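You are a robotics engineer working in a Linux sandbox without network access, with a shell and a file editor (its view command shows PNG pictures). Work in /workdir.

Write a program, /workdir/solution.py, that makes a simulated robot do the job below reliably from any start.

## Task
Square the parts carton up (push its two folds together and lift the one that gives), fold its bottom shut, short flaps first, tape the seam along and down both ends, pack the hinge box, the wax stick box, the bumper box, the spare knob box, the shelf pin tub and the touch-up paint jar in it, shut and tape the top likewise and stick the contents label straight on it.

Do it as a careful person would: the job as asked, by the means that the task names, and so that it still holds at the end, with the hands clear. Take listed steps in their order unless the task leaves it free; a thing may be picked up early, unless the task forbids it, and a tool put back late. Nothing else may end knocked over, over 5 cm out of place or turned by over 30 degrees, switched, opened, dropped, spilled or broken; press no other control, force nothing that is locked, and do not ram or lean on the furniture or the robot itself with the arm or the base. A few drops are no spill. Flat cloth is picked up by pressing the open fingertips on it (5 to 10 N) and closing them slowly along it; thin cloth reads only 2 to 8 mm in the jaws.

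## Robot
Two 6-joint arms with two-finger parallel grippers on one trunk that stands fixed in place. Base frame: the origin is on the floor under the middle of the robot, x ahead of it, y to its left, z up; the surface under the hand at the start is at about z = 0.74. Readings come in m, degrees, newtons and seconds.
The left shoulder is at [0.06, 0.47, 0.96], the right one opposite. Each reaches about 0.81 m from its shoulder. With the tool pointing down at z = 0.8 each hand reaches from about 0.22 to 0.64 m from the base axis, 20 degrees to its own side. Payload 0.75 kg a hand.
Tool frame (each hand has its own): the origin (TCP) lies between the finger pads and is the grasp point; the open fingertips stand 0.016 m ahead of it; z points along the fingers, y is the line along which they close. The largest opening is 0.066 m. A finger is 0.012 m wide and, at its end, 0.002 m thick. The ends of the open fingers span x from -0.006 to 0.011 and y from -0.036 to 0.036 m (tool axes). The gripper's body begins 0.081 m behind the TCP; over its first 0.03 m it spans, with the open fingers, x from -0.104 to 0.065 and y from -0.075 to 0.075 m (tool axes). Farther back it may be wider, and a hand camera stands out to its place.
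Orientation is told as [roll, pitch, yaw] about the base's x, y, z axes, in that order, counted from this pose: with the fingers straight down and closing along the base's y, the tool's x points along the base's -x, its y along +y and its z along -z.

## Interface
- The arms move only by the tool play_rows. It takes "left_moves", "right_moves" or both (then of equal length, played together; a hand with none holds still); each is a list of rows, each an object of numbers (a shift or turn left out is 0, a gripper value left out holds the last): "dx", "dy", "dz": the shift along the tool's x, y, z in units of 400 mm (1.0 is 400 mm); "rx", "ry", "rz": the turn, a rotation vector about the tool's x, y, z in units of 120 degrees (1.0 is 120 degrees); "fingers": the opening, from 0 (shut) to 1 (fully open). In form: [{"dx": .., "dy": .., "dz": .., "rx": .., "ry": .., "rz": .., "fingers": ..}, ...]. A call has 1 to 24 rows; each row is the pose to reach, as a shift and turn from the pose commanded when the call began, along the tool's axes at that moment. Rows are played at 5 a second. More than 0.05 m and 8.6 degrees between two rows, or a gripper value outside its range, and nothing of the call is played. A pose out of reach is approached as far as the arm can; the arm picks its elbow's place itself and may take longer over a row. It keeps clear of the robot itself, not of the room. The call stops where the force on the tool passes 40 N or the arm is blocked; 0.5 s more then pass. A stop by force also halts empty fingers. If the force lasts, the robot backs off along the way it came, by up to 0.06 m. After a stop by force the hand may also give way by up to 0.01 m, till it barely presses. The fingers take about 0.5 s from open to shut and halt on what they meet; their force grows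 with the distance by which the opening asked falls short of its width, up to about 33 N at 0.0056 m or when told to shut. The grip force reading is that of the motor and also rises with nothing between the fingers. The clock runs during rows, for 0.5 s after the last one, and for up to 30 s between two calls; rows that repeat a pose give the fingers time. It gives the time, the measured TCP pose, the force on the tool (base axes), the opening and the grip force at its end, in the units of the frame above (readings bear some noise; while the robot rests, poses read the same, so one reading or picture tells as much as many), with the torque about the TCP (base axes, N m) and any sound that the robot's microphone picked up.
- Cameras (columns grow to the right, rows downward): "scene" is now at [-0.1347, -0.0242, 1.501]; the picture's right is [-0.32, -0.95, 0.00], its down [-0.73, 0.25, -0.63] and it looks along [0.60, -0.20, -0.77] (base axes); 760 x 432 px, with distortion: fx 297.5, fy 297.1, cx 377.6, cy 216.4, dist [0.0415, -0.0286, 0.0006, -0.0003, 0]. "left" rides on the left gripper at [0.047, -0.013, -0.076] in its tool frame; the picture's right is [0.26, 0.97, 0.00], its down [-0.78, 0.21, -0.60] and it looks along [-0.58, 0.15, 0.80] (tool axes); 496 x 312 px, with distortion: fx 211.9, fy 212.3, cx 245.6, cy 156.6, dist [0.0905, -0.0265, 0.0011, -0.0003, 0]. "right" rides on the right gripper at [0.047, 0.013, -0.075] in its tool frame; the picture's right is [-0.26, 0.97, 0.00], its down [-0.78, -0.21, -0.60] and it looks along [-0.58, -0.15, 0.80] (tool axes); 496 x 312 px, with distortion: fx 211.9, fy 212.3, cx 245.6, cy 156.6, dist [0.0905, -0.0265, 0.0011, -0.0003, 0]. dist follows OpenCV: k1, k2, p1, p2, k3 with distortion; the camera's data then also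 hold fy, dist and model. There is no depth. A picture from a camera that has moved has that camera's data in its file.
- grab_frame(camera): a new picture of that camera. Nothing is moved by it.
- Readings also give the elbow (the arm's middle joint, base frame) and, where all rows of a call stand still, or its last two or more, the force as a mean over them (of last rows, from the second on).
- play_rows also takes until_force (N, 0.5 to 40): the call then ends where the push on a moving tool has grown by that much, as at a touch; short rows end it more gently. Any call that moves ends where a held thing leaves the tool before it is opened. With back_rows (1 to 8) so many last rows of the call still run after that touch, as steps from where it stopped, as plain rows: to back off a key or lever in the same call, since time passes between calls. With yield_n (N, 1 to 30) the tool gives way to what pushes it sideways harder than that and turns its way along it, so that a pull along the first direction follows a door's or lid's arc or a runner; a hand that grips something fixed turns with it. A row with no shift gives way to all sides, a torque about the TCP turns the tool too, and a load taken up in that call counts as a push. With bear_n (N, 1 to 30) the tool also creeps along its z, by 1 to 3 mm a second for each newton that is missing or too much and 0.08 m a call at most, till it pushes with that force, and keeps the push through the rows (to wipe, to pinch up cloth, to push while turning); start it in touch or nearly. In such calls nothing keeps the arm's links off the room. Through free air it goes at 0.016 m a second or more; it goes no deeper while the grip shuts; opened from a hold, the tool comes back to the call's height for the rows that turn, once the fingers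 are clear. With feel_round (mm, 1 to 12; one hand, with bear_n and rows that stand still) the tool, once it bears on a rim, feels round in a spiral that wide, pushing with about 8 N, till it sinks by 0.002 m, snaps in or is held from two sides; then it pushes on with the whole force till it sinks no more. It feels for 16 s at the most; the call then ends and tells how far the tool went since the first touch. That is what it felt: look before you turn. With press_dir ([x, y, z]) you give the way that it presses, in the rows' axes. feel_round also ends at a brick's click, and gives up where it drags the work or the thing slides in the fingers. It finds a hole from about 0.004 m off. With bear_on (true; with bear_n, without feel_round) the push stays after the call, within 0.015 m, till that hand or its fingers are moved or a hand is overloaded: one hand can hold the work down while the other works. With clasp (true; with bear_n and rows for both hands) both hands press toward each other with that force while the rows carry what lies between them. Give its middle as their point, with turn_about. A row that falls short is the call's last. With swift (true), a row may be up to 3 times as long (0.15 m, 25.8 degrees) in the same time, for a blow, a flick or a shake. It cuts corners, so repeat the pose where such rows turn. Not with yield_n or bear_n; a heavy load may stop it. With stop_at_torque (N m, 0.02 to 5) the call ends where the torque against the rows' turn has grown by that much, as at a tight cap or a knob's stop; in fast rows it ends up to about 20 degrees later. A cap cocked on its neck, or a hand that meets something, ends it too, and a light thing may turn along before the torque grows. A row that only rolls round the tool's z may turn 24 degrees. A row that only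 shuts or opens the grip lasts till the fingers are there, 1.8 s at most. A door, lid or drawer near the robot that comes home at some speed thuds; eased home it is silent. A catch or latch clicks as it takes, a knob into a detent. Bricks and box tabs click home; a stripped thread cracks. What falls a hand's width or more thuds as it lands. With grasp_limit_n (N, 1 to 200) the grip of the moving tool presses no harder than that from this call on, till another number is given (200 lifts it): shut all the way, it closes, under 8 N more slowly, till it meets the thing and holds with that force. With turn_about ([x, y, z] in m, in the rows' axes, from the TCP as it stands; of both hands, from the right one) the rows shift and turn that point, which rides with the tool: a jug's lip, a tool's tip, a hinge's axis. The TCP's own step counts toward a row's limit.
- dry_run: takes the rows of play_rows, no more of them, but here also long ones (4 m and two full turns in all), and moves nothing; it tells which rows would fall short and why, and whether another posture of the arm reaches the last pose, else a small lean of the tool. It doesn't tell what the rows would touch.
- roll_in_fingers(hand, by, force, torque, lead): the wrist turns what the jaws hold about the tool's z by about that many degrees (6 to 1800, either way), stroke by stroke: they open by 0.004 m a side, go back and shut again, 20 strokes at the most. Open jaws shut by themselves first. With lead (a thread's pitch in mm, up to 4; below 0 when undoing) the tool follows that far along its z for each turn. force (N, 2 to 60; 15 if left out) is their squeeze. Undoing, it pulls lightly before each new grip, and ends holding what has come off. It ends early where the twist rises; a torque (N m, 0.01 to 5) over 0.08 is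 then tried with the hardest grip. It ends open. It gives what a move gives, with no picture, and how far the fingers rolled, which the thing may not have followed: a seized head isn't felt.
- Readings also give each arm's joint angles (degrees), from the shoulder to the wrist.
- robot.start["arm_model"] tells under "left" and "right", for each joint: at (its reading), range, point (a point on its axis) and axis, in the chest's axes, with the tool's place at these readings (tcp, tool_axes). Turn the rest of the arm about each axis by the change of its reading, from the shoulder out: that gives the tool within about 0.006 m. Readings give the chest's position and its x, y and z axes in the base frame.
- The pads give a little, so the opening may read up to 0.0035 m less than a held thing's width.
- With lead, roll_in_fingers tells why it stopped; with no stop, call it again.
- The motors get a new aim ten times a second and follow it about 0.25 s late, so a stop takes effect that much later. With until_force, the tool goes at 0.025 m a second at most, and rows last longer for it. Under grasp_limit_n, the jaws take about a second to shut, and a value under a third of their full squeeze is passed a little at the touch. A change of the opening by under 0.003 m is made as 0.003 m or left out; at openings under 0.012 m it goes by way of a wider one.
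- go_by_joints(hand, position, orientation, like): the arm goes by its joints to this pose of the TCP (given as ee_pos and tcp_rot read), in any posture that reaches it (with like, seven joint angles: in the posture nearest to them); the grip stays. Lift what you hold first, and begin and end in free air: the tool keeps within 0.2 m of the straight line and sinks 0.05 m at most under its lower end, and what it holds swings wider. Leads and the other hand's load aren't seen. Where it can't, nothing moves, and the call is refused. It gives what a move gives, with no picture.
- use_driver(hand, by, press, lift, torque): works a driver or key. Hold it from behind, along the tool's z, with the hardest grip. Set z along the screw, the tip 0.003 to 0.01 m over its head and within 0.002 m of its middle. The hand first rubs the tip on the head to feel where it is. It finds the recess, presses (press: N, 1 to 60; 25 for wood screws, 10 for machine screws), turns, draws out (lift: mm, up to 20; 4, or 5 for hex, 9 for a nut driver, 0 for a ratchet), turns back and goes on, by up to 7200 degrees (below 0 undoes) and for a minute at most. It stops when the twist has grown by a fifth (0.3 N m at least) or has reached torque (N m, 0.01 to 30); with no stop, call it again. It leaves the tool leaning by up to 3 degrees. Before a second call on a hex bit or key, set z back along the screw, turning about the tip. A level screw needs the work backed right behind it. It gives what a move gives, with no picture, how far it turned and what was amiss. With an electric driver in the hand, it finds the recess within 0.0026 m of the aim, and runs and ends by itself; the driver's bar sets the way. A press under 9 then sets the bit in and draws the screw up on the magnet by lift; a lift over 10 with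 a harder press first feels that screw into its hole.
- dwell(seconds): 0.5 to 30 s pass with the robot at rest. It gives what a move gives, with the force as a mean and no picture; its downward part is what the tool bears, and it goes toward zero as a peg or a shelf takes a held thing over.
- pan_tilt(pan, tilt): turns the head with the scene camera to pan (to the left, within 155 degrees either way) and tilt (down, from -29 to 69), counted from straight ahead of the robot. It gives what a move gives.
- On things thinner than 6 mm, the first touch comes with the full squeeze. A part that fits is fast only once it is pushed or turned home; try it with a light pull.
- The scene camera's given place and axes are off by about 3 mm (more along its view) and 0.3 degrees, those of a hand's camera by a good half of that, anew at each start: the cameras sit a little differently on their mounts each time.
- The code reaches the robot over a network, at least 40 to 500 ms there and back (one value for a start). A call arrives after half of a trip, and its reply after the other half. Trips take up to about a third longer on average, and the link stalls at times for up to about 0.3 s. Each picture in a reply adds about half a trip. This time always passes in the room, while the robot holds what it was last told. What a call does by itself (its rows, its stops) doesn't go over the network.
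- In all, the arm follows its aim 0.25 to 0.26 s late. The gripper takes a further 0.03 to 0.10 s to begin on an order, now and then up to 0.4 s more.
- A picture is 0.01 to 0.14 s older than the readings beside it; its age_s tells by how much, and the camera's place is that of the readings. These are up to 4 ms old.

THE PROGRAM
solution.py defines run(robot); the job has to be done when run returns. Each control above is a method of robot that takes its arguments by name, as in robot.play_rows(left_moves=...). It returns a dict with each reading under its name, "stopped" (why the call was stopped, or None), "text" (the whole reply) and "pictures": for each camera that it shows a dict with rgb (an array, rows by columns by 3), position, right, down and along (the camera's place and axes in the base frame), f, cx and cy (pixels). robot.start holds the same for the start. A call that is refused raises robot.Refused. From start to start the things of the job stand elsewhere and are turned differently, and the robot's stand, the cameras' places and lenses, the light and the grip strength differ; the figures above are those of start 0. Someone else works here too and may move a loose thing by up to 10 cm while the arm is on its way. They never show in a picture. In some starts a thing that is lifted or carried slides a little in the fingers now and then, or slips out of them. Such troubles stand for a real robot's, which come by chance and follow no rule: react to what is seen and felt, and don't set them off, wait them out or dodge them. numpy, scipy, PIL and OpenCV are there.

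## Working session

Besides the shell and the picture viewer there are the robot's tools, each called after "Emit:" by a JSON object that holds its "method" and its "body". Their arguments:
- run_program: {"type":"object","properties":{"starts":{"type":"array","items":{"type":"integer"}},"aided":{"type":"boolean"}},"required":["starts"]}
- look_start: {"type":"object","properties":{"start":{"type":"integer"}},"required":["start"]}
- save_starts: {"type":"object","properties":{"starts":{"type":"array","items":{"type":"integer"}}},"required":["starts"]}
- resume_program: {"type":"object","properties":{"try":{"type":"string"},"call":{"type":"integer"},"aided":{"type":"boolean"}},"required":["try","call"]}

Start 0 reads:
time_s: 0.0
left_ee_pos: [0.2896, 0.0182, 1.0552]
left_tcp_rot: [0.7, 0.3, -0.1]
left_contact_force: [-1.6, 1.9, -0.5]
left_ft_torque: [-0.03, 0.04, 0.02]
left_opening: 0.0659
left_grip_force: 0.1
left_joint angles: [63.1, 35.2, 0.0, 38.5, 0.0, 107.1, 63.0]
left_elbow: [0.1602, 0.2721, 1.1711]
right_ee_pos: [0.3707, -0.3103, 1.0606]
right_tcp_rot: [-0.3, 0.6, 0.1]
right_contact_force: [-0.2, 0.2, 0.2]
right_ft_torque: [0.02, -0.04, -0.01]
right_opening: 0.0659
right_grip_force: 0.0
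right_joint angles: [27.2, -1.5, 0.0, 91.8, 0.0, 90.5, 27.1]
right_elbow: [0.1061, -0.4461, 1.261]
chest position: [-0.0002, 0.0001, 0.96]
chest axes: [[1.0, -0.0002, 0.0], [0.0002, 1.0, 0.0], [0.0, 0.0, 1.0]]
head pan, tilt: [-18.5, 50.8]
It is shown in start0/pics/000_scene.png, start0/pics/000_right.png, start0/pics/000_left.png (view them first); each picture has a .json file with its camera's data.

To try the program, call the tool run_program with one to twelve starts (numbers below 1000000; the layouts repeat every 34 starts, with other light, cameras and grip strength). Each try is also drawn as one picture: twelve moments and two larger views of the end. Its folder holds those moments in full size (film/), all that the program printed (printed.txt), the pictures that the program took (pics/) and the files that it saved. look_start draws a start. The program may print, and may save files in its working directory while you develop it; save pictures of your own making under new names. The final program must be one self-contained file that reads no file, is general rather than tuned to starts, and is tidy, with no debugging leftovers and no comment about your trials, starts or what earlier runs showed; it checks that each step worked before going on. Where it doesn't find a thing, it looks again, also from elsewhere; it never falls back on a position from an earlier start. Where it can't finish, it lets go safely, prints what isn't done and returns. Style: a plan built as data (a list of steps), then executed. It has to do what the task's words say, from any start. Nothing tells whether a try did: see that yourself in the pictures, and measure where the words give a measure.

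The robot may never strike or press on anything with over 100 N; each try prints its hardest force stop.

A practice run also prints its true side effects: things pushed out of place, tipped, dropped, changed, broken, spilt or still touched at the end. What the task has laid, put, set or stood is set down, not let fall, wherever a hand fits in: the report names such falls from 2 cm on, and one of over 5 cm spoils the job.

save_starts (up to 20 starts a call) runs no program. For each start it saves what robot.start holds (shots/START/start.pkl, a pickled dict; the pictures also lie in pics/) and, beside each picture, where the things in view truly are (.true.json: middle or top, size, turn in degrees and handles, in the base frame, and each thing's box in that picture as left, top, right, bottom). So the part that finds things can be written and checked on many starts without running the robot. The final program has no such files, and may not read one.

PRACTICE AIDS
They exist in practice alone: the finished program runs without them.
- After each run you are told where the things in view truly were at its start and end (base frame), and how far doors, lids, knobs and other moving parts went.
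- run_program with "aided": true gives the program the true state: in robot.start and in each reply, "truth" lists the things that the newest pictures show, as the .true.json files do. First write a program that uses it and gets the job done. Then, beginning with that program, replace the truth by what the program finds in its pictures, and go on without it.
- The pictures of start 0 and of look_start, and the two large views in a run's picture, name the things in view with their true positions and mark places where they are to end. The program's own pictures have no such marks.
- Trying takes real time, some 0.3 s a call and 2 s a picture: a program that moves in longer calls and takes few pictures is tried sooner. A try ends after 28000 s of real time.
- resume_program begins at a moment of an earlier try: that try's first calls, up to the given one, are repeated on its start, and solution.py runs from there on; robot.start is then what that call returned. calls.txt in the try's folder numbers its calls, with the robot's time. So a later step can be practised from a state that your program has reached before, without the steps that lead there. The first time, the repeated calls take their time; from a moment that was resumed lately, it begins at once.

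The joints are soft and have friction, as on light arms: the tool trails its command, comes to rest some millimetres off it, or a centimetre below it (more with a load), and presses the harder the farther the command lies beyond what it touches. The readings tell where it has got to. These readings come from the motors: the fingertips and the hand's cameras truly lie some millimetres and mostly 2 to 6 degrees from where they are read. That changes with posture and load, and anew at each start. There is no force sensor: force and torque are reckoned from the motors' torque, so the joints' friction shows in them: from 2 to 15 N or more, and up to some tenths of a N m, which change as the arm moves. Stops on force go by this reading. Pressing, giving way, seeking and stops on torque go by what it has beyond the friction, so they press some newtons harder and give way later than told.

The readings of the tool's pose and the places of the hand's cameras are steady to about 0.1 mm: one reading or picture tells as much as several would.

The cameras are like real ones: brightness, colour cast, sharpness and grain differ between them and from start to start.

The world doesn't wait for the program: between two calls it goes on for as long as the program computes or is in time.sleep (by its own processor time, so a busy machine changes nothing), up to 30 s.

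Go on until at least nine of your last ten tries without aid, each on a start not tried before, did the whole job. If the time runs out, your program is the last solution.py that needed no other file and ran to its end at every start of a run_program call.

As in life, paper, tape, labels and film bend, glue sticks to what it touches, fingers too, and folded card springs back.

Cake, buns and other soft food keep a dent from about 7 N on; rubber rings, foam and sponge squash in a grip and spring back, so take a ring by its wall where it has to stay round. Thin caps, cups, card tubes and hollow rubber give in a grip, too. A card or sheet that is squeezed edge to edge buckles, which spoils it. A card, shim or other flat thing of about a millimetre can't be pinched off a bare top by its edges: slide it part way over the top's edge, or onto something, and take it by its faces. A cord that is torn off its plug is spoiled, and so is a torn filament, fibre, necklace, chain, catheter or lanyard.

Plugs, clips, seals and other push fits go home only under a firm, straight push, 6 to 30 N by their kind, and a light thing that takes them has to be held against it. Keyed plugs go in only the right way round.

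```bash
cd /workdir; ls -laR . | head -50; cat start0/pics/*.json; nproc; free -g; python3 -V
```

```text
.:
total 16
drwxr-xr-x  4 agent agent 4096 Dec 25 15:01 .
drwxr-xr-x 22 root  root  4096 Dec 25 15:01 ..
drwxr-xr-x  2 agent agent 4096 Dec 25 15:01 pics
drwxr-xr-x  3 agent agent 4096 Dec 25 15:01 start0

./pics:
total 8
drwxr-xr-x 2 agent agent 4096 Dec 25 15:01 .
drwxr-xr-x 4 agent agent 4096 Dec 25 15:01 ..

./start0:
total 12
drwxr-xr-x 3 agent agent 4096 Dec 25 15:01 .
drwxr-xr-x 4 agent agent 4096 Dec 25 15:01 ..
drwxr-xr-x 2 agent agent 4096 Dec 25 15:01 pics

./start0/pics:
total 984
drwxr-xr-x 2 agent agent   4096 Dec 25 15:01 .
drwxr-xr-x 3 agent agent   4096 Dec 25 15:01 ..
-rw-r--r-- 1 agent agent    277 Jan  1  1970 000_left.json
-rw-r--r-- 1 agent agent 228803 Jan  1  1970 000_left.png
-rw-r--r-- 1 agent agent    279 Jan  1  1970 000_right.json
-rw-r--r-- 1 agent agent 251063 Jan  1  1970 000_right.png
-rw-r--r-- 1 agent agent    277 Jan  1  1970 000_scene.json
-rw-r--r-- 1 agent agent 502973 Jan  1  1970 000_scene.png
{"position": [0.2431, 0.0054, 1.1311], "right": [-0.2552, 0.9669, 0.0133], "down": [0.7798, 0.1976, 0.5939], "along": [0.5717, 0.1619, -0.8044], "f": 211.9, "cx": 245.6, "cy": 156.6, "fy": 212.3, "dist": [0.0905, -0.0265, 0.0011, -0.0003, 0], "model": "radial", "age_s": 0.032}{"position": [0.3234, -0.2972, 1.1362], "right": [0.2546, 0.967, -0.0085], "down": [0.7821, -0.2008, 0.5899], "along": [0.5687, -0.1569, -0.8074], "f": 211.9, "cx": 245.6, "cy": 156.6, "fy": 212.3, "dist": [0.0905, -0.0265, 0.0011, -0.0003, 0], "model": "radial", "age_s": 0.036}{"position": [-0.1347, -0.0242, 1.501], "right": [-0.3171, -0.9484, 0.0], "down": [-0.735, 0.2457, -0.632], "along": [0.5994, -0.2004, -0.7749], "f": 297.5, "cx": 377.6, "cy": 216.4, "fy": 297.1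, "dist": [0.0415, -0.0286, 0.0006, -0.0003, 0], "model": "radial", "age_s": 0.042}2
               total        used        free      shared  buff/cache   available
Mem:               3           0           3           0           0           3
Swap:              0           0           0
Python 3.13.15
```

View /workdir/start0/pics/000_scene.png

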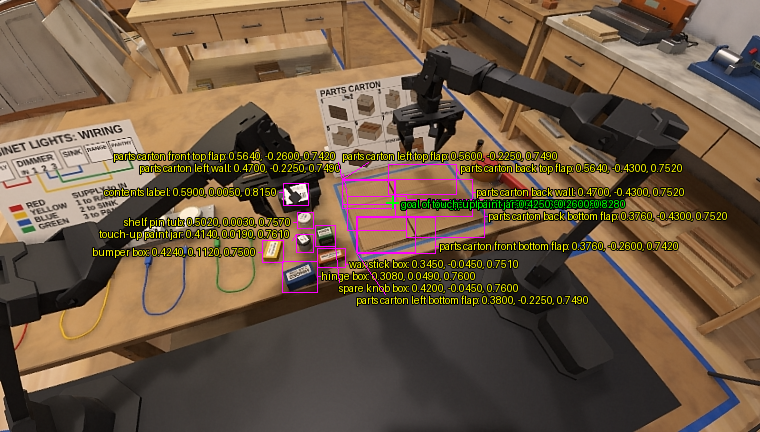

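View /workdir/start0/pics/000_right.png

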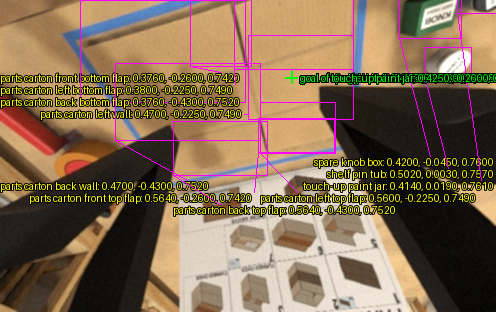

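View /workdir/start0/pics/000_left.png

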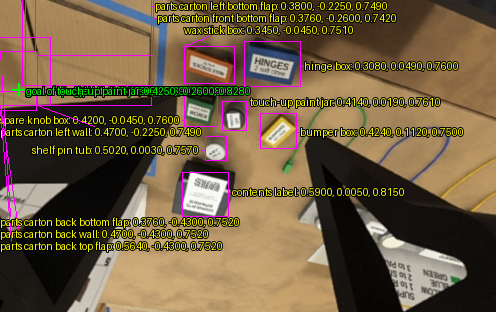

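Emit:
{"method": "save_starts", "body": {"starts": [0,1,2,3,4,5,6,7,8,9,10,11,12,13,14,15,16,17,18,19]}}

```text
shots/0: start.pkl, pics/000_scene.true.json, pics/000_right.true.json, pics/000_left.true.json
shots/1: start.pkl, pics/000_scene.true.json, pics/000_right.true.json, pics/000_left.true.json
shots/2: start.pkl, pics/000_scene.true.json, pics/000_right.true.json, pics/000_left.true.json
shots/3: start.pkl, pics/000_scene.true.json, pics/000_right.true.json, pics/000_left.true.json
shots/4: start.pkl, pics/000_scene.true.json, pics/000_right.true.json, pics/000_left.true.json
shots/5: start.pkl, pics/000_scene.true.json, pics/000_right.true.json, pics/000_left.true.json
shots/6: start.pkl, pics/000_scene.true.json, pics/000_right.true.json, pics/000_left.true.json
shots/7: start.pkl, pics/000_scene.true.json, pics/000_right.true.json, pics/000_left.true.json
shots/8: start.pkl, pics/000_scene.true.json, pics/000_right.true.json, pics/000_left.true.json
shots/9: start.pkl, pics/000_scene.true.json, pics/000_right.true.json, pics/000_left.true.json
shots/10: start.pkl, pics/000_scene.true.json, pics/000_right.true.json, pics/000_left.true.json
shots/11: start.pkl, pics/000_scene.true.json, pics/000_right.true.json, pics/000_left.true.json
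shots/12: start.pkl, pics/000_scene.true.json, pics/000_right.true.json, pics/000_left.true.json
shots/13: start.pkl, pics/000_scene.true.json, pics/000_right.true.json, pics/000_left.true.json
shots/14: start.pkl, pics/000_scene.true.json, pics/000_right.true.json, pics/000_left.true.json
shots/15: start.pkl, pics/000_scene.true.json, pics/000_right.true.json, pics/000_left.true.json
shots/16: start.pkl, pics/000_scene.true.json, pics/000_right.true.json, pics/000_left.true.json
shots/17: start.pkl, pics/000_scene.true.json, pics/000_right.true.json, pics/000_left.true.json
shots/18: start.pkl, pics/000_scene.true.json, pics/000_right.true.json, pics/000_left.true.json
shots/19: start.pkl, pics/000_scene.true.json, pics/000_right.true.json, pics/000_left.true.json
```

```bash
cd /workdir; ls shots/0 shots/0/pics; cat shots/0/pics/000_scene.true.json; python3 -c "
import pickle,pprint
d=pickle.load(open('shots/0/start.pkl','rb'))
for k,v in d.items():
    if k=='pictures':
        for c,p in v.items(): print(c,{a:(b if a!='rgb' else b.shape) for a,b in p.items()})
    else: print(k,':',v)
"; pip list 2>/dev/null; which gcc g++ cc
```

```text
shots/0:
pics
start.pkl

shots/0/pics:
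000_left.json
000_left.png
000_left.true.json
000_right.json
000_right.png
000_right.true.json
000_scene.json
000_scene.png
000_scene.true.json
{"time_s": 0.0, "things": [{"name": "hinge box", "centre": [0.308, 0.049, 0.76], "size": [0.078, 0.044, 0.04], "yaw": 97.0, "tilt": 0, "foot_top_z": [0.74, 0.78], "box": [282, 261, 317, 292]}, {"name": "parts carton inside", "top": [0.425, -0.26, 0.828], "size": [0.228, 0.158], "yaw": -90.0}, {"name": "wax stick box", "centre": [0.345, -0.045, 0.751], "size": [0.075, 0.032, 0.022], "yaw": -89.0, "tilt": 0, "foot_top_z": [0.74, 0.762], "box": [317, 248, 345, 267]}, {"name": "bumper box", "centre": [0.424, 0.112, 0.75], "size": [0.062, 0.04, 0.02], "yaw": 159.0, "tilt": 0, "foot_top_z": [0.74, 0.76], "box": [262, 240, 283, 262]}, {"name": "spare knob box", "centre": [0.42, -0.045, 0.76], "size": [0.046, 0.042, 0.04], "yaw": -89.0, "tilt": 0, "foot_top_z": [0.74, 0.78], "box": [315, 225, 335, 246]}, {"name": "shelf pin tub", "centre": [0.502, 0.003, 0.757], "size": [0.041, 0.041, 0.034], "yaw": 146.0, "tilt": 0, "foot_top_z": [0.74, 0.774], "box": [297, 212, 313, 228]}, {"name": "touch-up paint jar", "centre": [0.414, 0.019, 0.761], "size": [0.041, 0.041, 0.042], "yaw": -159.0, "tilt": 0, "foot_top_z": [0.74, 0.782], "box": [296, 234, 313, 252]}, {"name": "contents label", "centre": [0.59, 0.005, 0.815], "size": [0.076, 0.114, 0.0], "yaw": -90.0, "tilt": 0, "foot_top_z": [0.814, 0.816], "box": [283, 183, 308, 205]}, {"name": "parts carton front bottom flap", "centre": [0.376, -0.26, 0.742], "handles": [[0.341, -0.221, 0.742]], "moves": "turns", "axis": [0.0, 1.0, 0.0], "pivot": [0.419, -0.26, 0.742], "now": 0.0, "shut_open": [90.0, 0.0], "box": [357, 217, 435, 253]}, {"name": "parts carton left bottom flap", "centre": [0.38, -0.225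, 0.749], "handles": [[0.345, -0.252, 0.75]], "moves": "turns", "axis": [0.0, -1.0, 0.03], "pivot": [0.423, -0.225, 0.749], "now": 0.0, "shut_open": [90.0, 0.0], "box": [356, 216, 415, 252]}, {"name": "parts carton back bottom flap", "centre": [0.376, -0.43, 0.752], "handles": [[0.341, -0.469, 0.752]], "moves": "turns", "axis": [0.0, -1.0, 0.0], "pivot": [0.419, -0.43, 0.752], "now": 0.0, "shut_open": [90.0, 0.0], "box": [406, 199, 484, 237]}, {"name": "parts carton left wall", "centre": [0.47, -0.225, 0.749], "moves": "turns", "axis": [-1.0, 0.0, 0.0], "pivot": [0.47, -0.31, 0.75], "now": 2.0, "shut_open": [90.0, 0.0], "box": [347, 196, 406, 230]}, {"name": "parts carton back wall", "centre": [0.47, -0.43, 0.752], "moves": "turns", "axis": [-1.0, 0.0, 0.0], "pivot": [0.47, -0.55, 0.75], "now": 178.0, "shut_open": [90.0, 0.0], "box": [395, 179, 472, 216]}, {"name": "parts carton left top flap", "centre": [0.56, -0.225, 0.749], "handles": [[0.595, -0.225, 0.749]], "moves": "turns", "axis": [0.0, 1.0, -0.03], "pivot": [0.517, -0.225, 0.749], "now": 0.0, "shut_open": [90.0, 0.0], "box": [342, 179, 394, 208]}, {"name": "parts carton front top flap", "centre": [0.564, -0.26, 0.742], "handles": [[0.599, -0.26, 0.742]], "moves": "turns", "axis": [0.0, -1.0, 0.0], "pivot": [0.521, -0.26, 0.742], "now": 0.0, "shut_open": [90.0, 0.0], "box": [342, 180, 395, 204]}, {"name": "parts carton back top flap", "centre": [0.564, -0.43, 0.752], "handles": [[0.599, -0.43, 0.752]], "moves": "turns", "axis": [0.0, 1.0, 0.0], "pivot": [0.521, -0.43, 0.752], "now": 0.0, "shut_open": [90.0, 0.0], "box": [388, 164, 456, 194]}]}stopped : None
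text : time_s: 0.0
left_ee_pos: [0.2896, 0.0182, 1.0552]
left_tcp_rot: [0.7, 0.3, -0.1]
left_contact_force: [-1.6, 1.9, -0.5]
left_ft_torque: [-0.03, 0.04, 0.02]
left_opening: 0.0659
left_grip_force: 0.1
left_joint angles: [63.1, 35.2, 0.0, 38.5, 0.0, 107.1, 63.0]
left_elbow: [0.1602, 0.2721, 1.1711]
right_ee_pos: [0.3707, -0.3103, 1.0606]
right_tcp_rot: [-0.3, 0.6, 0.1]
right_contact_force: [-0.2, 0.2, 0.2]
right_ft_torque: [0.02, -0.04, -0.01]
right_opening: 0.0659
right_grip_force: 0.0
right_joint angles: [27.2, -1.5, 0.0, 91.8, 0.0, 90.5, 27.1]
right_elbow: [0.1061, -0.4461, 1.261]
chest position: [-0.0002, 0.0001, 0.96]
chest axes: [[1.0, -0.0002, 0.0], [0.0002, 1.0, 0.0], [0.0, 0.0, 1.0]]
head pan, tilt: [-18.5, 50.8]
time_s : 0.0
left_ee_pos : [0.2896, 0.0182, 1.0552]
left_tcp_rot : [0.7, 0.3, -0.1]
left_contact_force : [-1.6, 1.9, -0.5]
left_ft_torque : [-0.03, 0.04, 0.02]
left_opening : 0.0659
left_grip_force : 0.1
left_joint angles : [63.1, 35.2, 0.0, 38.5, 0.0, 107.1, 63.0]
left_elbow : [0.1602, 0.2721, 1.1711]
right_ee_pos : [0.3707, -0.3103, 1.0606]
right_tcp_rot : [-0.3, 0.6, 0.1]
right_contact_force : [-0.2, 0.2, 0.2]
right_ft_torque : [0.02, -0.04, -0.01]
right_opening : 0.0659
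right_grip_force : 0.0
right_joint angles : [27.2, -1.5, 0.0, 91.8, 0.0, 90.5, 27.1]
right_elbow : [0.1061, -0.4461, 1.261]
chest position : [-0.0002, 0.0001, 0.96]
chest axes : [[1.0, -0.0002, 0.0], [0.0002, 1.0, 0.0], [0.0, 0.0, 1.0]]
head pan, tilt : [-18.5, 50.8]
scene {'position': array([-0.1347, -0.0242,  1.501 ]), 'right': array([-0.3171, -0.9484,  0.    ]), 'down': array([-0.735 ,  0.2457, -0.632 ]), 'along': array([ 0.5994, -0.2004, -0.7749]), 'f': 297.5, 'cx': 377.6, 'cy': 216.4, 'fy': 297.1, 'dist': array([ 0.0415, -0.0286,  0.0006, -0.0003,  0.    ]), 'model': 'radial', 'age_s': 0.042, 'rgb': (432, 760, 3)}
right {'position': array([ 0.3234, -0.2972,  1.1362]), 'right': array([ 0.2546,  0.967 , -0.0085]), 'down': array([ 0.7821, -0.2008,  0.5899]), 'along': array([ 0.5687, -0.1569, -0.8074]), 'f': 211.9, 'cx': 245.6, 'cy': 156.6, 'fy': 212.3, 'dist': array([ 0.0905, -0.0265,  0.0011, -0.0003,  0.    ]), 'model': 'radial', 'age_s': 0.036, 'rgb': (312, 496, 3)}
left {'position': array([0.2431, 0.0054, 1.1311]), 'right': array([-0.2552,  0.9669,  0.0133]), 'down': array([0.7798, 0.1976, 0.5939]), 'along': array([ 0.5717,  0.1619, -0.8044]), 'f': 211.9, 'cx': 245.6, 'cy': 156.6, 'fy': 212.3, 'dist': array([ 0.0905, -0.0265,  0.0011, -0.0003,  0.    ]), 'model': 'radial', 'age_s': 0.032, 'rgb': (312, 496, 3)}
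arm_model : {'left': {'at': [63.06, 35.19, 0.0, 38.54, 0.02, 107.08, 62.97], 'range': [[-175.0, 175.0], [-104.0, 70.0], [0.0, 0.0], [2.0, 178.0], [-175.0, 175.0], [-105.0, 126.0], [-175.0, 175.0]], 'point': [[0.06, 0.47, -0.0481], [0.06, 0.47, 0.0], [0.06, 0.47, 0.0], [0.1604, 0.2725, 0.2109], [0.2473, 0.1013, 0.2669], [0.2908, 0.0158, 0.2949], [0.2901, 0.0171, 0.1902]], 'axis': [[0.0, 0.0, -1.0], [0.8915, 0.453, 0.0], [0.0, 0.0, 0.0], [0.8915, 0.453, 0.0], [-0.4349, 0.8558, -0.2803], [0.8915, 0.4529, -0.0004], [0.0067, -0.0123, 0.9999]], 'slides': [False, False, False, False, False, False, False], 'tcp': [0.2896, 0.0182, 0.0952], 'tool_axes': [[-1.0, 0.0008, 0.0059], [0.0009, 0.9999, 0.0123], [-0.0059, 0.0123, -0.9999]]}, 'right': {'at': [27.23, -1.52, 0.0, 91.76, -0.01, 90.45, 27.11], 'range': [[-175.0, 175.0], [-104.0, 70.0], [0.0, 0.0], [2.0, 178.0], [-175.0, 175.0], [-105.0, 126.0], [-175.0, 175.0]], 'point': [[0.06, -0.47, -0.048], [0.06, -0.47, 0.0], [0.06, -0.47, 0.0], [0.1058, -0.4464, 0.3015], [0.2837, -0.3549, 0.3006], [0.3726, -0.3091, 0.3002], [0.3715, -0.3097, 0.1955]], 'axis': [[0.0, 0.0, 1.0], [-0.4576, 0.8892, 0.0], [0.0, 0.0, 0.0], [-0.4576, 0.8892, 0.0], [0.8892, 0.4576, -0.0042], [-0.4576, 0.8892, -0.0002], [-0.0107, -0.0058, -0.9999]], 'slides': [False, False, False, False, False, False, False], 'tcp': [0.3705, -0.3103, 0.1005], 'tool_axes': [[-1.0, -0.0012, 0.0099], [-0.0013, 1.0, -0.0058], [-0.0099, -0.0058, -0.9999]]}}which: no gcc in (/usr/local/sbin:/usr/local/bin:/usr/sbin:/usr/bin:/sbin:/bin)
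which: no g++ in (/usr/local/sbin:/usr/local/bin:/usr/sbin:/usr/bin:/sbin:/bin)
which: no cc in (/usr/local/sbin:/usr/local/bin:/usr/sbin:/usr/bin:/sbin:/bin)
```

```bash
cd /workdir; python3 -c "
from PIL import Image
im=Image.open('shots/0/pics/000_scene.png').crop((240,60,560,320)).resize((1600,1300),Image.LANCZOS); im.save('/tmp/a.png')
"
```

```text
(no output)
```

View /tmp/a.png

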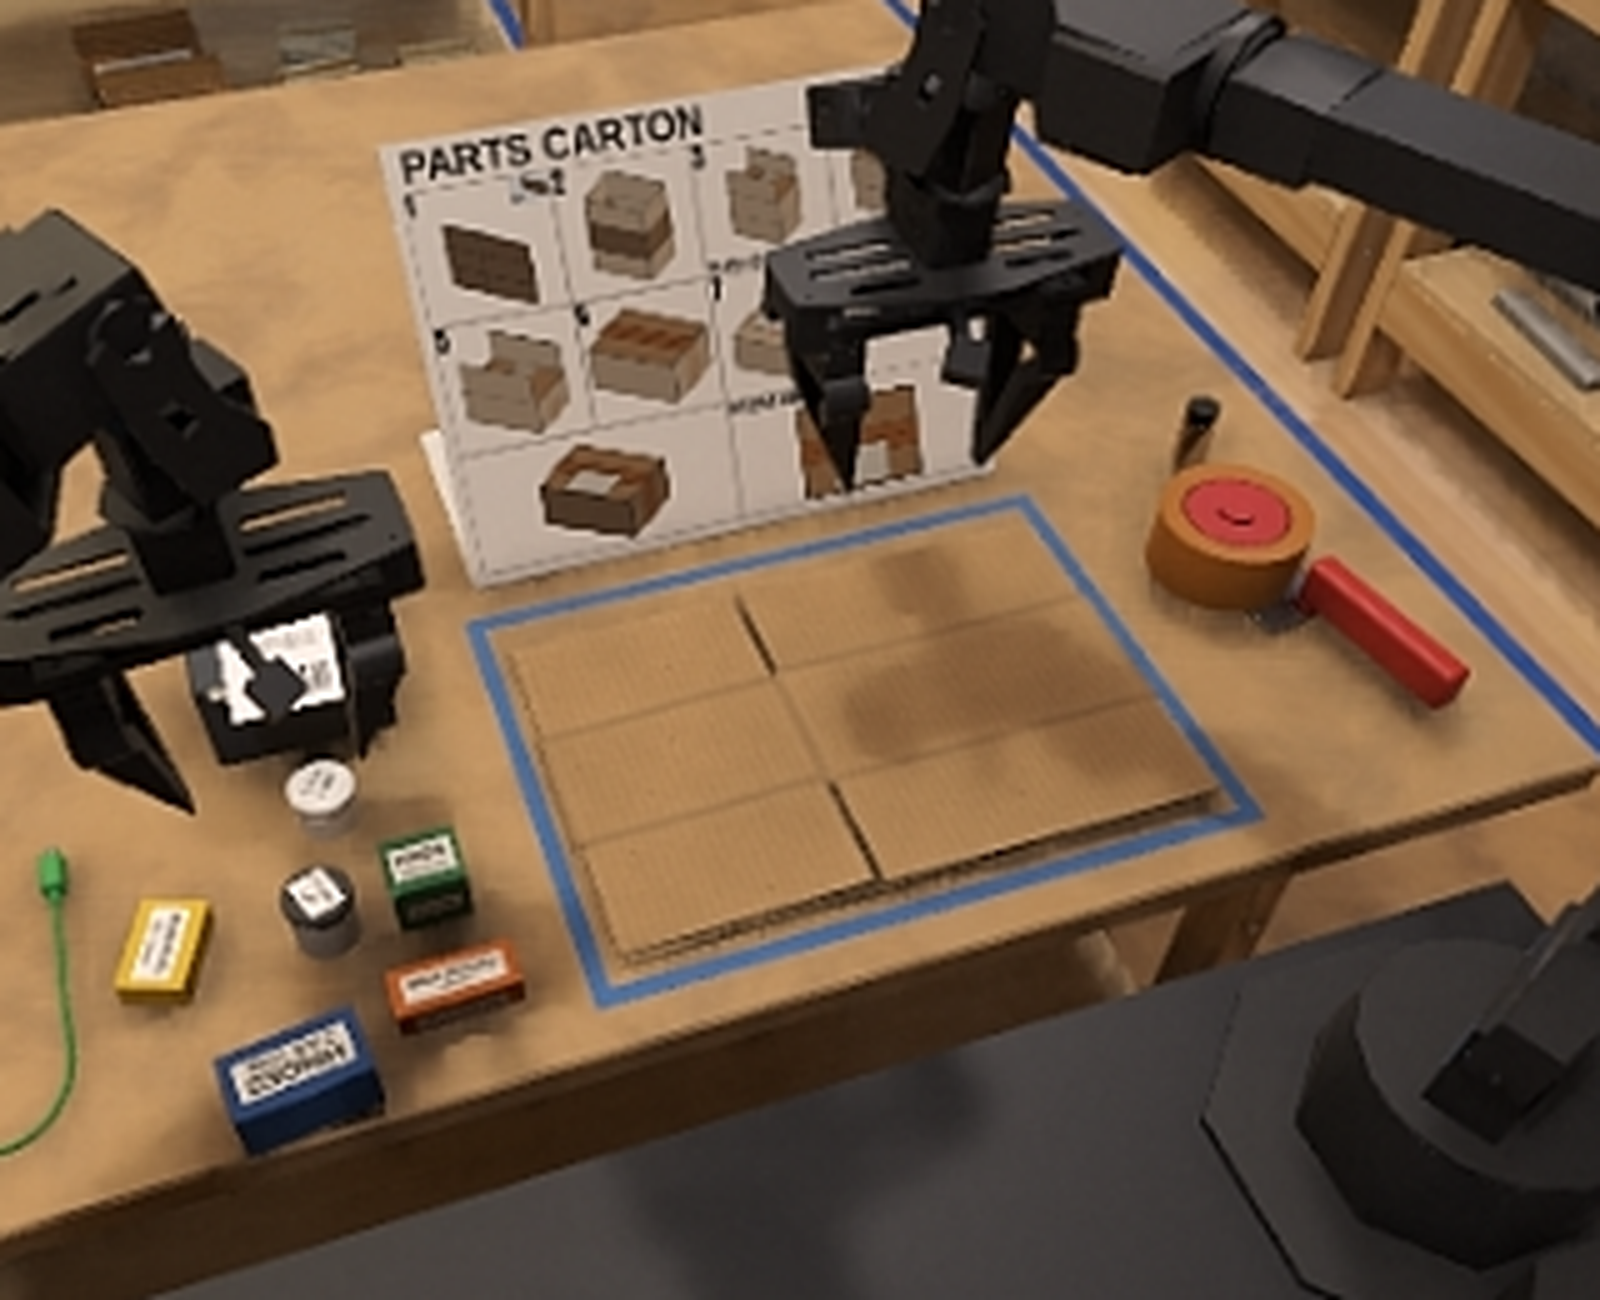

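```bash
cd /workdir; python3 -c "
from PIL import Image
for g in range(2):
    W=Image.new('RGB',(760*3,432*3))
    for i in range(9):
        W.paste(Image.open(f'shots/{g*9+i+1}/pics/000_scene.png'),(760*(i%3),432*(i//3)))
    W.save(f'/tmp/m{g}.png')
"
python3 - <<'E'
import json
for s in range(20):
    d={}
    for c in ['left','right','scene']:
        for t in json.load(open(f'/workdir/shots/{s}/pics/000_{c}.true.json'))['things']: d[t['name']]=t
    print('START',s)
    for n,t in d.items():
        if 'flap' in n and 'front bottom' not in n: continue
        print('  ',n,t.get('centre',t.get('top')),t.get('size',''),t.get('yaw',''),t.get('pivot',''),t.get('axis',''))
E
```

```text
START 0
   hinge box [0.308, 0.049, 0.76] [0.078, 0.044, 0.04] 97.0  
   parts carton inside [0.425, -0.26, 0.828] [0.228, 0.158] -90.0  
   wax stick box [0.345, -0.045, 0.751] [0.075, 0.032, 0.022] -89.0  
   bumper box [0.424, 0.112, 0.75] [0.062, 0.04, 0.02] 159.0  
   spare knob box [0.42, -0.045, 0.76] [0.046, 0.042, 0.04] -89.0  
   shelf pin tub [0.502, 0.003, 0.757] [0.041, 0.041, 0.034] 146.0  
   touch-up paint jar [0.414, 0.019, 0.761] [0.041, 0.041, 0.042] -159.0  
   contents label [0.59, 0.005, 0.815] [0.076, 0.114, 0.0] -90.0  
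   parts carton front bottom flap [0.376, -0.26, 0.742]   [0.419, -0.26, 0.742] [0.0, 1.0, 0.0]
   parts carton left wall [0.47, -0.225, 0.749]   [0.47, -0.31, 0.75] [-1.0, 0.0, 0.0]
   parts carton back wall [0.47, -0.43, 0.752]   [0.47, -0.55, 0.75] [-1.0, 0.0, 0.0]
START 1
   parts carton [0.466, -0.309, 0.742] [0.24, 0.101, 0.004] -62.0  
   hinge box [0.331, 0.101, 0.76] [0.078, 0.044, 0.04] -93.0  
   parts carton inside [0.427, -0.329, 0.828] [0.228, 0.158] -62.0  
   wax stick box [0.362, -0.093, 0.751] [0.075, 0.032, 0.022] -116.0  
   bumper box [0.477, 0.041, 0.75] [0.062, 0.04, 0.02] -142.0  
   spare knob box [0.464, -0.087, 0.76] [0.046, 0.042, 0.04] 4.0  
   shelf pin tub [0.549, -0.093, 0.757] [0.041, 0.041, 0.034] -83.0  
   touch-up paint jar [0.561, -0.023, 0.761] [0.041, 0.041, 0.042] -80.0  
   contents label [0.592, 0.083, 0.815] [0.076, 0.114, 0.0] -89.0  
   parts carton front bottom flap [0.383, -0.353, 0.742]   [0.421, -0.332, 0.742] [-0.47, 0.88, 0.0]
   parts carton left wall [0.449, -0.277, 0.749]   [0.489, -0.353, 0.75] [-0.88, -0.47, 0.0]
   parts carton back wall [0.546, -0.458, 0.752]   [0.602, -0.564, 0.75] [-0.88, -0.47, 0.0]
   blue plug [0.506, 0.453, 0.747] [0.014, 0.014, 0.048] -90.0  
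   blue light lead [0.396, 0.405, 0.743]    
START 2
   parts carton [0.39, -0.347, 0.742] [0.24, 0.101, 0.004] -68.0  
   hinge box [0.29, 0.003, 0.76] [0.078, 0.044, 0.04] 63.0  
   parts carton inside [0.349, -0.364, 0.828] [0.228, 0.158] -68.0  
   wax stick box [0.263, -0.143, 0.751] [0.075, 0.032, 0.022] -90.0  
   bumper box [0.389, 0.055, 0.75] [0.062, 0.04, 0.02] -90.0  
   spare knob box [0.537, -0.136, 0.76] [0.046, 0.042, 0.04] -159.0  
   shelf pin tub [0.356, -0.123, 0.757] [0.041, 0.041, 0.034] -175.0  
   touch-up paint jar [0.435, -0.099, 0.761] [0.041, 0.041, 0.042] 123.0  
   contents label [0.551, 0.021, 0.815] [0.076, 0.114, 0.0] -109.0  
   parts carton front bottom flap [0.303, -0.383, 0.742]   [0.343, -0.366, 0.742] [-0.38, 0.93, 0.0]
   parts carton left wall [0.377, -0.315, 0.749]   [0.409, -0.393, 0.75] [-0.93, -0.38, 0.0]
   parts carton back wall [0.454, -0.504, 0.752]   [0.5, -0.615, 0.75] [-0.93, -0.38, 0.0]
   green light lead [0.346, 0.17, 0.743]    
   green plug [0.456, 0.122, 0.747] [0.014, 0.014, 0.048] -90.0  
START 3
   parts carton [0.449, -0.255, 0.742] [0.24, 0.101, 0.004] -81.0  
   hinge box [0.359, 0.121, 0.76] [0.078, 0.044, 0.04] 151.0  
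   parts carton inside [0.405, -0.262, 0.828] [0.228, 0.158] -81.0  
   wax stick box [0.354, -0.054, 0.751] [0.075, 0.032, 0.022] -25.0  
   bumper box [0.462, 0.157, 0.75] [0.062, 0.04, 0.02] 173.0  
   spare knob box [0.498, 0.023, 0.76] [0.046, 0.042, 0.04] 178.0  
   shelf pin tub [0.567, 0.223, 0.757] [0.041, 0.041, 0.034] -2.0  
   touch-up paint jar [0.418, 0.033, 0.761] [0.041, 0.041, 0.042] 138.0  
   contents label [0.576, 0.072, 0.815] [0.076, 0.114, 0.0] -94.0  
   parts carton front bottom flap [0.356, -0.269, 0.742]   [0.399, -0.263, 0.742] [-0.15, 0.99, 0.0]
   parts carton left wall [0.443, -0.22, 0.749]   [0.456, -0.304, 0.75] [-0.99, -0.15, 0.0]
   parts carton back wall [0.475, -0.423, 0.752]   [0.493, -0.541, 0.75] [-0.99, -0.15, 0.0]
START 4
   parts carton [0.47, -0.31, 0.742] [0.24, 0.101, 0.004] -90.0  
   hinge box [0.373, 0.029, 0.76] [0.078, 0.044, 0.04] -73.0  
   parts carton inside [0.425, -0.31, 0.828] [0.228, 0.158] -90.0  
   wax stick box [0.345, -0.095, 0.751] [0.075, 0.032, 0.022] -89.0  
   bumper box [0.428, -0.076, 0.75] [0.062, 0.04, 0.02] 118.0  
   spare knob box [0.573, -0.153, 0.76] [0.046, 0.042, 0.04] -88.0  
   shelf pin tub [0.459, 0.076, 0.757] [0.041, 0.041, 0.034] 95.0  
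   touch-up paint jar [0.495, -0.095, 0.761] [0.041, 0.041, 0.042] -90.0  
   contents label [0.59, -0.045, 0.815] [0.076, 0.114, 0.0] -90.0  
   parts carton front bottom flap [0.376, -0.31, 0.742]   [0.419, -0.31, 0.742] [0.0, 1.0, 0.0]
   parts carton left wall [0.47, -0.275, 0.749]   [0.47, -0.36, 0.75] [-1.0, 0.0, 0.0]
   parts carton back wall [0.47, -0.48, 0.752]   [0.47, -0.6, 0.75] [-1.0, 0.0, 0.0]
   green light lead [0.396, 0.17, 0.743]    
   green plug [0.506, 0.122, 0.747] [0.014, 0.014, 0.048] -90.0  
START 5
   parts carton [0.435, -0.283, 0.742] [0.24, 0.101, 0.004] -98.0  
   hinge box [0.349, 0.115, 0.76] [0.078, 0.044, 0.04] 85.0  
   parts carton inside [0.391, -0.276, 0.828] [0.228, 0.158] -98.0  
   wax stick box [0.358, -0.03, 0.751] [0.075, 0.032, 0.022] 105.0  
   bumper box [0.633, 0.079, 0.75] [0.062, 0.04, 0.02] 10.0  
   spare knob box [0.427, -0.01, 0.76] [0.046, 0.042, 0.04] 77.0  
   shelf pin tub [0.508, 0.094, 0.757] [0.041, 0.041, 0.034] 37.0  
   touch-up paint jar [0.442, 0.076, 0.761] [0.041, 0.041, 0.042] 1.0  
   contents label [0.52, -0.04, 0.815] [0.076, 0.114, 0.0] -107.0  
   parts carton front bottom flap [0.342, -0.269, 0.742]   [0.385, -0.275, 0.742] [0.14, 0.99, 0.0]
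   parts carton left wall [0.44, -0.248, 0.749]   [0.428, -0.332, 0.75] [-0.99, 0.14, 0.0]
   parts carton back wall [0.411, -0.451, 0.752]   [0.394, -0.57, 0.75] [-0.99, 0.14, 0.0]
   green light lead [0.396, 0.22, 0.743]    
START 6
   hinge box [0.341, 0.087, 0.76] [0.078, 0.044, 0.04] -66.0  
   parts carton inside [0.488, -0.267, 0.828] [0.228, 0.158] -110.0  
   wax stick box [0.333, -0.062, 0.751] [0.075, 0.032, 0.022] -92.0  
   bumper box [0.603, 0.121, 0.75] [0.062, 0.04, 0.02] -176.0  
   spare knob box [0.496, -0.095, 0.76] [0.046, 0.042, 0.04] 170.0  
   shelf pin tub [0.423, 0.07, 0.757] [0.041, 0.041, 0.034] 5.0  
   touch-up paint jar [0.402, -0.037, 0.761] [0.041, 0.041, 0.042] 156.0  
   contents label [0.505, 0.017, 0.815] [0.076, 0.114, 0.0] -95.0  
   label feeder [0.531, 0.015, 0.777] [0.12, 0.118, 0.075] -95.0  
   green light lead [0.396, 0.22, 0.743]    
   parts carton front bottom flap [0.442, -0.25, 0.742]   [0.482, -0.265, 0.742] [0.35, 0.94, 0.0]
   green plug [0.506, 0.172, 0.747] [0.014, 0.014, 0.048] -90.0  
   parts carton back wall [0.471, -0.442, 0.752]   [0.429, -0.555, 0.75] [-0.94, 0.35, 0.0]
START 7
   hinge box [0.346, 0.117, 0.76] [0.078, 0.044, 0.04] -99.0  
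   parts carton inside [0.476, -0.187, 0.828] [0.228, 0.158] -102.0  
   wax stick box [0.365, 0.006, 0.751] [0.075, 0.032, 0.022] -98.0  
   bumper box [0.516, 0.2, 0.75] [0.062, 0.04, 0.02] 85.0  
   spare knob box [0.429, 0.208, 0.76] [0.046, 0.042, 0.04] 62.0  
   shelf pin tub [0.509, 0.083, 0.757] [0.041, 0.041, 0.034] -179.0  
   touch-up paint jar [0.46, 0.001, 0.761] [0.041, 0.041, 0.042] -169.0  
   contents label [0.601, 0.053, 0.815] [0.076, 0.114, 0.0] -88.0  
   parts carton front bottom flap [0.427, -0.177, 0.742]   [0.47, -0.186, 0.742] [0.21, 0.98, 0.0]
   parts carton left wall [0.526, -0.162, 0.749]   [0.509, -0.245, 0.75] [-0.98, 0.21, 0.0]
   parts carton back wall [0.484, -0.362, 0.752]   [0.459, -0.48, 0.75] [-0.98, 0.21, 0.0]
START 8
   parts carton [0.47, -0.273, 0.742] [0.24, 0.101, 0.004] -86.0  
   hinge box [0.337, 0.099, 0.76] [0.078, 0.044, 0.04] -103.0  
   parts carton inside [0.426, -0.276, 0.828] [0.228, 0.158] -86.0  
   wax stick box [0.423, 0.046, 0.751] [0.075, 0.032, 0.022] -98.0  
   bumper box [0.395, -0.06, 0.75] [0.062, 0.04, 0.02] 162.0  
   spare knob box [0.575, 0.13, 0.76] [0.046, 0.042, 0.04] 103.0  
   shelf pin tub [0.615, -0.109, 0.757] [0.041, 0.041, 0.034] -103.0  
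   touch-up paint jar [0.511, -0.063, 0.761] [0.041, 0.041, 0.042] -72.0  
   contents label [0.594, 0.014, 0.815] [0.076, 0.114, 0.0] -86.0  
   parts carton left wall [0.468, -0.238, 0.749]   [0.474, -0.322, 0.75] [-1.0, -0.07, 0.0]
   parts carton front bottom flap [0.377, -0.279, 0.742]   [0.42, -0.276, 0.742] [-0.07, 1.0, 0.0]
   parts carton back wall [0.482, -0.442, 0.752]   [0.49, -0.562, 0.75] [-1.0, -0.07, 0.0]
START 9
   parts carton [0.467, -0.19, 0.742] [0.24, 0.101, 0.004] -64.0  
   hinge box [0.395, 0.152, 0.76] [0.078, 0.044, 0.04] 113.0  
   parts carton inside [0.427, -0.209, 0.828] [0.228, 0.158] -64.0  
   wax stick box [0.366, 0.036, 0.751] [0.075, 0.032, 0.022] -116.0  
   bumper box [0.518, 0.173, 0.75] [0.062, 0.04, 0.02] 123.0  
   spare knob box [0.445, -0.003, 0.76] [0.046, 0.042, 0.04] -128.0  
   shelf pin tub [0.599, 0.261, 0.757] [0.041, 0.041, 0.034] 0.0  
   touch-up paint jar [0.521, 0.08, 0.761] [0.041, 0.041, 0.042] 71.0  
   contents label [0.641, 0.088, 0.815] [0.076, 0.114, 0.0] -102.0  
   green light lead [0.396, 0.32, 0.743]    
   parts carton front bottom flap [0.383, -0.231, 0.742]   [0.422, -0.212, 0.742] [-0.44, 0.9, 0.0]
   green plug [0.506, 0.368, 0.747] [0.014, 0.014, 0.048] -90.0  
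   parts carton left wall [0.452, -0.158, 0.749]   [0.489, -0.234, 0.75] [-0.9, -0.44, 0.0]
START 10
   hinge box [0.344, 0.085, 0.76] [0.078, 0.044, 0.04] 4.0  
   parts carton inside [0.425, -0.266, 0.828] [0.228, 0.158] -88.0  
   wax stick box [0.372, -0.034, 0.751] [0.075, 0.032, 0.022] -158.0  
   bumper box [0.448, 0.083, 0.75] [0.062, 0.04, 0.02] -178.0  
   spare knob box [0.451, -0.104, 0.76] [0.046, 0.042, 0.04] 12.0  
   shelf pin tub [0.531, 0.049, 0.757] [0.041, 0.041, 0.034] -150.0  
   touch-up paint jar [0.479, -0.028, 0.761] [0.041, 0.041, 0.042] 178.0  
   contents label [0.628, 0.045, 0.815] [0.076, 0.114, 0.0] -108.0  
   parts carton back wall [0.475, -0.434, 0.752]   [0.479, -0.554, 0.75] [-1.0, -0.03, 0.0]
   parts carton front bottom flap [0.376, -0.267, 0.742]   [0.419, -0.266, 0.742] [-0.03, 1.0, 0.0]
   parts carton left wall [0.469, -0.229, 0.749]   [0.472, -0.314, 0.75] [-1.0, -0.03, 0.0]
START 11
   parts carton [0.463, -0.179, 0.742] [0.24, 0.101, 0.004] -68.0  
   hinge box [0.357, 0.073, 0.76] [0.078, 0.044, 0.04] -64.0  
   parts carton inside [0.421, -0.196, 0.828] [0.228, 0.158] -68.0  
   wax stick box [0.376, -0.01, 0.751] [0.075, 0.032, 0.022] -3.0  
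   bumper box [0.404, 0.21, 0.75] [0.062, 0.04, 0.02] 38.0  
   spare knob box [0.515, 0.104, 0.76] [0.046, 0.042, 0.04] -21.0  
   shelf pin tub [0.588, 0.246, 0.757] [0.041, 0.041, 0.034] -167.0  
   touch-up paint jar [0.52, 0.017, 0.761] [0.041, 0.041, 0.042] 59.0  
   contents label [0.644, 0.086, 0.815] [0.076, 0.114, 0.0] -108.0  
   parts carton front bottom flap [0.376, -0.214, 0.742]   [0.416, -0.198, 0.742] [-0.38, 0.93, 0.0]
   parts carton left wall [0.449, -0.147, 0.749]   [0.481, -0.225, 0.75] [-0.93, -0.38, 0.0]
   parts carton back wall [0.527, -0.336, 0.752]   [0.572, -0.448, 0.75] [-0.93, -0.38, 0.0]
START 12
   parts carton [0.463, -0.262, 0.742] [0.24, 0.101, 0.004] -91.0  
   hinge box [0.341, 0.11, 0.76] [0.078, 0.044, 0.04] -37.0  
   parts carton inside [0.419, -0.261, 0.828] [0.228, 0.158] -91.0  
   wax stick box [0.327, -0.031, 0.751] [0.075, 0.032, 0.022] 31.0  
   bumper box [0.432, 0.086, 0.75] [0.062, 0.04, 0.02] -91.0  
   spare knob box [0.41, -0.013, 0.76] [0.046, 0.042, 0.04] 103.0  
   shelf pin tub [0.502, 0.039, 0.757] [0.041, 0.041, 0.034] -79.0  
   touch-up paint jar [0.543, -0.033, 0.761] [0.041, 0.041, 0.042] -77.0  
   contents label [0.593, 0.068, 0.815] [0.076, 0.114, 0.0] -91.0  
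   parts carton back wall [0.461, -0.432, 0.752]   [0.459, -0.552, 0.75] [-1.0, 0.02, 0.0]
   parts carton left wall [0.464, -0.227, 0.749]   [0.463, -0.312, 0.75] [-1.0, 0.02, 0.0]
   parts carton front bottom flap [0.37, -0.26, 0.742]   [0.413, -0.261, 0.742] [0.02, 1.0, 0.0]
START 13
   parts carton [0.47, -0.26, 0.742] [0.24, 0.101, 0.004] -90.0  
   hinge box [0.413, 0.051, 0.76] [0.078, 0.044, 0.04] 120.0  
   parts carton inside [0.425, -0.26, 0.828] [0.228, 0.158] -90.0  
   wax stick box [0.506, -0.045, 0.751] [0.075, 0.032, 0.022] 69.0  
   bumper box [0.57, 0.107, 0.75] [0.062, 0.04, 0.02] -22.0  
   spare knob box [0.314, -0.073, 0.76] [0.046, 0.042, 0.04] -76.0  
   shelf pin tub [0.331, 0.132, 0.757] [0.041, 0.041, 0.034] 42.0  
   touch-up paint jar [0.329, 0.069, 0.761] [0.041, 0.041, 0.042] 92.0  
   contents label [0.59, 0.005, 0.815] [0.076, 0.114, 0.0] -90.0  
   parts carton left wall [0.47, -0.225, 0.749]   [0.47, -0.31, 0.75] [-1.0, 0.0, 0.0]
   parts carton front bottom flap [0.376, -0.26, 0.742]   [0.419, -0.26, 0.742] [0.0, 1.0, 0.0]
   green light lead [0.396, 0.22, 0.743]    
   green plug [0.506, 0.172, 0.747] [0.014, 0.014, 0.048] -90.0  
   parts carton back wall [0.47, -0.43, 0.752]   [0.47, -0.55, 0.75] [-1.0, 0.0, 0.0]
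START 14
   parts carton [0.436, -0.301, 0.742] [0.24, 0.101, 0.004] -95.0  
   hinge box [0.417, 0.049, 0.76] [0.078, 0.044, 0.04] -104.0  
   parts carton inside [0.391, -0.297, 0.828] [0.228, 0.158] -95.0  
   wax stick box [0.515, -0.062, 0.751] [0.075, 0.032, 0.022] 160.0  
   bumper box [0.374, 0.136, 0.75] [0.062, 0.04, 0.02] -6.0  
   spare knob box [0.42, -0.045, 0.76] [0.046, 0.042, 0.04] -89.0  
   shelf pin tub [0.336, 0.02, 0.757] [0.041, 0.041, 0.034] -44.0  
   touch-up paint jar [0.506, 0.038, 0.761] [0.041, 0.041, 0.042] -109.0  
   contents label [0.588, 0.047, 0.815] [0.076, 0.114, 0.0] -94.0  
   parts carton left wall [0.439, -0.266, 0.749]   [0.432, -0.35, 0.75] [-1.0, 0.09, 0.0]
   parts carton front bottom flap [0.342, -0.293, 0.742]   [0.385, -0.296, 0.742] [0.09, 1.0, 0.0]
   parts carton back wall [0.421, -0.47, 0.752]   [0.411, -0.589, 0.75] [-1.0, 0.09, 0.0]
START 15
   hinge box [0.379, 0.114, 0.76] [0.078, 0.044, 0.04] 133.0  
   parts carton inside [0.425, -0.16, 0.828] [0.228, 0.158] -90.0  
   wax stick box [0.493, -0.005, 0.751] [0.075, 0.032, 0.022] 171.0  
   bumper box [0.37, 0.013, 0.75] [0.062, 0.04, 0.02] 65.0  
   spare knob box [0.463, 0.06, 0.76] [0.046, 0.042, 0.04] 94.0  
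   shelf pin tub [0.425, 0.228, 0.757] [0.041, 0.041, 0.034] -176.0  
   touch-up paint jar [0.581, 0.202, 0.761] [0.041, 0.041, 0.042] 87.0  
   contents label [0.59, 0.105, 0.815] [0.076, 0.114, 0.0] -90.0  
   parts carton front bottom flap [0.376, -0.16, 0.742]   [0.419, -0.16, 0.742] [0.0, 1.0, 0.0]
   parts carton left wall [0.47, -0.125, 0.749]   [0.47, -0.21, 0.75] [-1.0, 0.0, 0.0]
   parts carton back wall [0.47, -0.33, 0.752]   [0.47, -0.45, 0.75] [-1.0, 0.0, 0.0]
START 16
   parts carton [0.457, -0.281, 0.742] [0.24, 0.101, 0.004] -77.0  
   hinge box [0.361, 0.038, 0.76] [0.078, 0.044, 0.04] -163.0  
   parts carton inside [0.413, -0.291, 0.828] [0.228, 0.158] -77.0  
   wax stick box [0.367, -0.052, 0.751] [0.075, 0.032, 0.022] 31.0  
   bumper box [0.598, 0.129, 0.75] [0.062, 0.04, 0.02] 101.0  
   spare knob box [0.467, -0.089, 0.76] [0.046, 0.042, 0.04] 107.0  
   shelf pin tub [0.449, 0.09, 0.757] [0.041, 0.041, 0.034] 166.0  
   touch-up paint jar [0.472, 0.001, 0.761] [0.041, 0.041, 0.042] 154.0  
   contents label [0.563, 0.01, 0.815] [0.076, 0.114, 0.0] -89.0  
   parts carton front bottom flap [0.365, -0.301, 0.742]   [0.407, -0.292, 0.742] [-0.22, 0.98, 0.0]
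   parts carton left wall [0.449, -0.247, 0.749]   [0.467, -0.33, 0.75] [-0.98, -0.22, 0.0]
   parts carton back wall [0.494, -0.447, 0.752]   [0.52, -0.564, 0.75] [-0.98, -0.22, 0.0]
   green light lead [0.396, 0.22, 0.743]    
START 17
   hinge box [0.33, -0.02, 0.76] [0.078, 0.044, 0.04] -93.0  
   parts carton inside [0.466, -0.269, 0.828] [0.228, 0.158] -112.0  
   wax stick box [0.446, -0.047, 0.751] [0.075, 0.032, 0.022] 76.0  
   bumper box [0.403, 0.096, 0.75] [0.062, 0.04, 0.02] -109.0  
   spare knob box [0.486, 0.122, 0.76] [0.046, 0.042, 0.04] 6.0  
   shelf pin tub [0.591, -0.104, 0.757] [0.041, 0.041, 0.034] -70.0  
   touch-up paint jar [0.512, 0.004, 0.761] [0.041, 0.041, 0.042] 174.0  
   contents label [0.597, 0.027, 0.815] [0.076, 0.114, 0.0] -79.0  
   parts carton front bottom flap [0.42, -0.251, 0.742]   [0.46, -0.267, 0.742] [0.38, 0.93, 0.0]
   green light lead [0.396, 0.22, 0.743]    
   parts carton left wall [0.52, -0.254, 0.749]   [0.488, -0.332, 0.75] [-0.93, 0.38, 0.0]
   green plug [0.506, 0.172, 0.747] [0.014, 0.014, 0.048] -90.0  
   parts carton back wall [0.443, -0.443, 0.752]   [0.397, -0.554, 0.75] [-0.93, 0.38, 0.0]
   label feeder [0.623, 0.032, 0.777] [0.12, 0.118, 0.075] -79.0  
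START 18
   hinge box [0.312, -0.042, 0.76] [0.078, 0.044, 0.04] -103.0  
   parts carton inside [0.322, -0.35, 0.828] [0.228, 0.158] -85.0  
   wax stick box [0.285, -0.137, 0.751] [0.075, 0.032, 0.022] -31.0  
   bumper box [0.46, -0.042, 0.75] [0.062, 0.04, 0.02] -130.0  
   spare knob box [0.375, -0.169, 0.76] [0.046, 0.042, 0.04] -50.0  
   shelf pin tub [0.545, -0.011, 0.757] [0.041, 0.041, 0.034] -178.0  
   touch-up paint jar [0.467, -0.151, 0.761] [0.041, 0.041, 0.042] -72.0  
   contents label [0.568, -0.141, 0.815] [0.076, 0.114, 0.0] -99.0  
   parts carton front bottom flap [0.273, -0.355, 0.742]   [0.316, -0.351, 0.742] [-0.1, 1.0, 0.0]
   parts carton back wall [0.383, -0.515, 0.752]   [0.394, -0.635, 0.75] [-1.0, -0.1, 0.0]
   blue plug [0.456, 0.353, 0.747] [0.014, 0.014, 0.048] -90.0  
   parts carton left wall [0.364, -0.311, 0.749]   [0.372, -0.396, 0.75] [-1.0, -0.1, 0.0]
   wiring chart [0.716, 0.515, 0.873] [0.42, 0.188, 0.265] -90.0  
   blue light lead [0.346, 0.305, 0.743]    
START 19
   parts carton [0.409, -0.161, 0.742] [0.24, 0.101, 0.004] -89.0  
   hinge box [0.349, 0.135, 0.76] [0.078, 0.044, 0.04] 8.0  
   parts carton inside [0.364, -0.162, 0.828] [0.228, 0.158] -89.0  
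   wax stick box [0.392, 0.019, 0.751] [0.075, 0.032, 0.022] 49.0  
   bumper box [0.605, 0.265, 0.75] [0.062, 0.04, 0.02] -19.0  
   spare knob box [0.433, 0.163, 0.76] [0.046, 0.042, 0.04] -79.0  
   shelf pin tub [0.525, 0.179, 0.757] [0.041, 0.041, 0.034] 83.0  
   touch-up paint jar [0.486, 0.052, 0.761] [0.041, 0.041, 0.042] -14.0  
   contents label [0.599, 0.057, 0.815] [0.076, 0.114, 0.0] -80.0  
   green plug [0.506, 0.272, 0.747] [0.014, 0.014, 0.048] -90.0  
   green light lead [0.396, 0.32, 0.743]    
   parts carton left wall [0.408, -0.126, 0.749]   [0.409, -0.211, 0.75] [-1.0, -0.01, 0.0]
   parts carton front bottom flap [0.315, -0.162, 0.742]   [0.358, -0.162, 0.742] [-0.01, 1.0, 0.0]
   label feeder [0.624, 0.062, 0.777] [0.12, 0.118, 0.075] -80.0  
```

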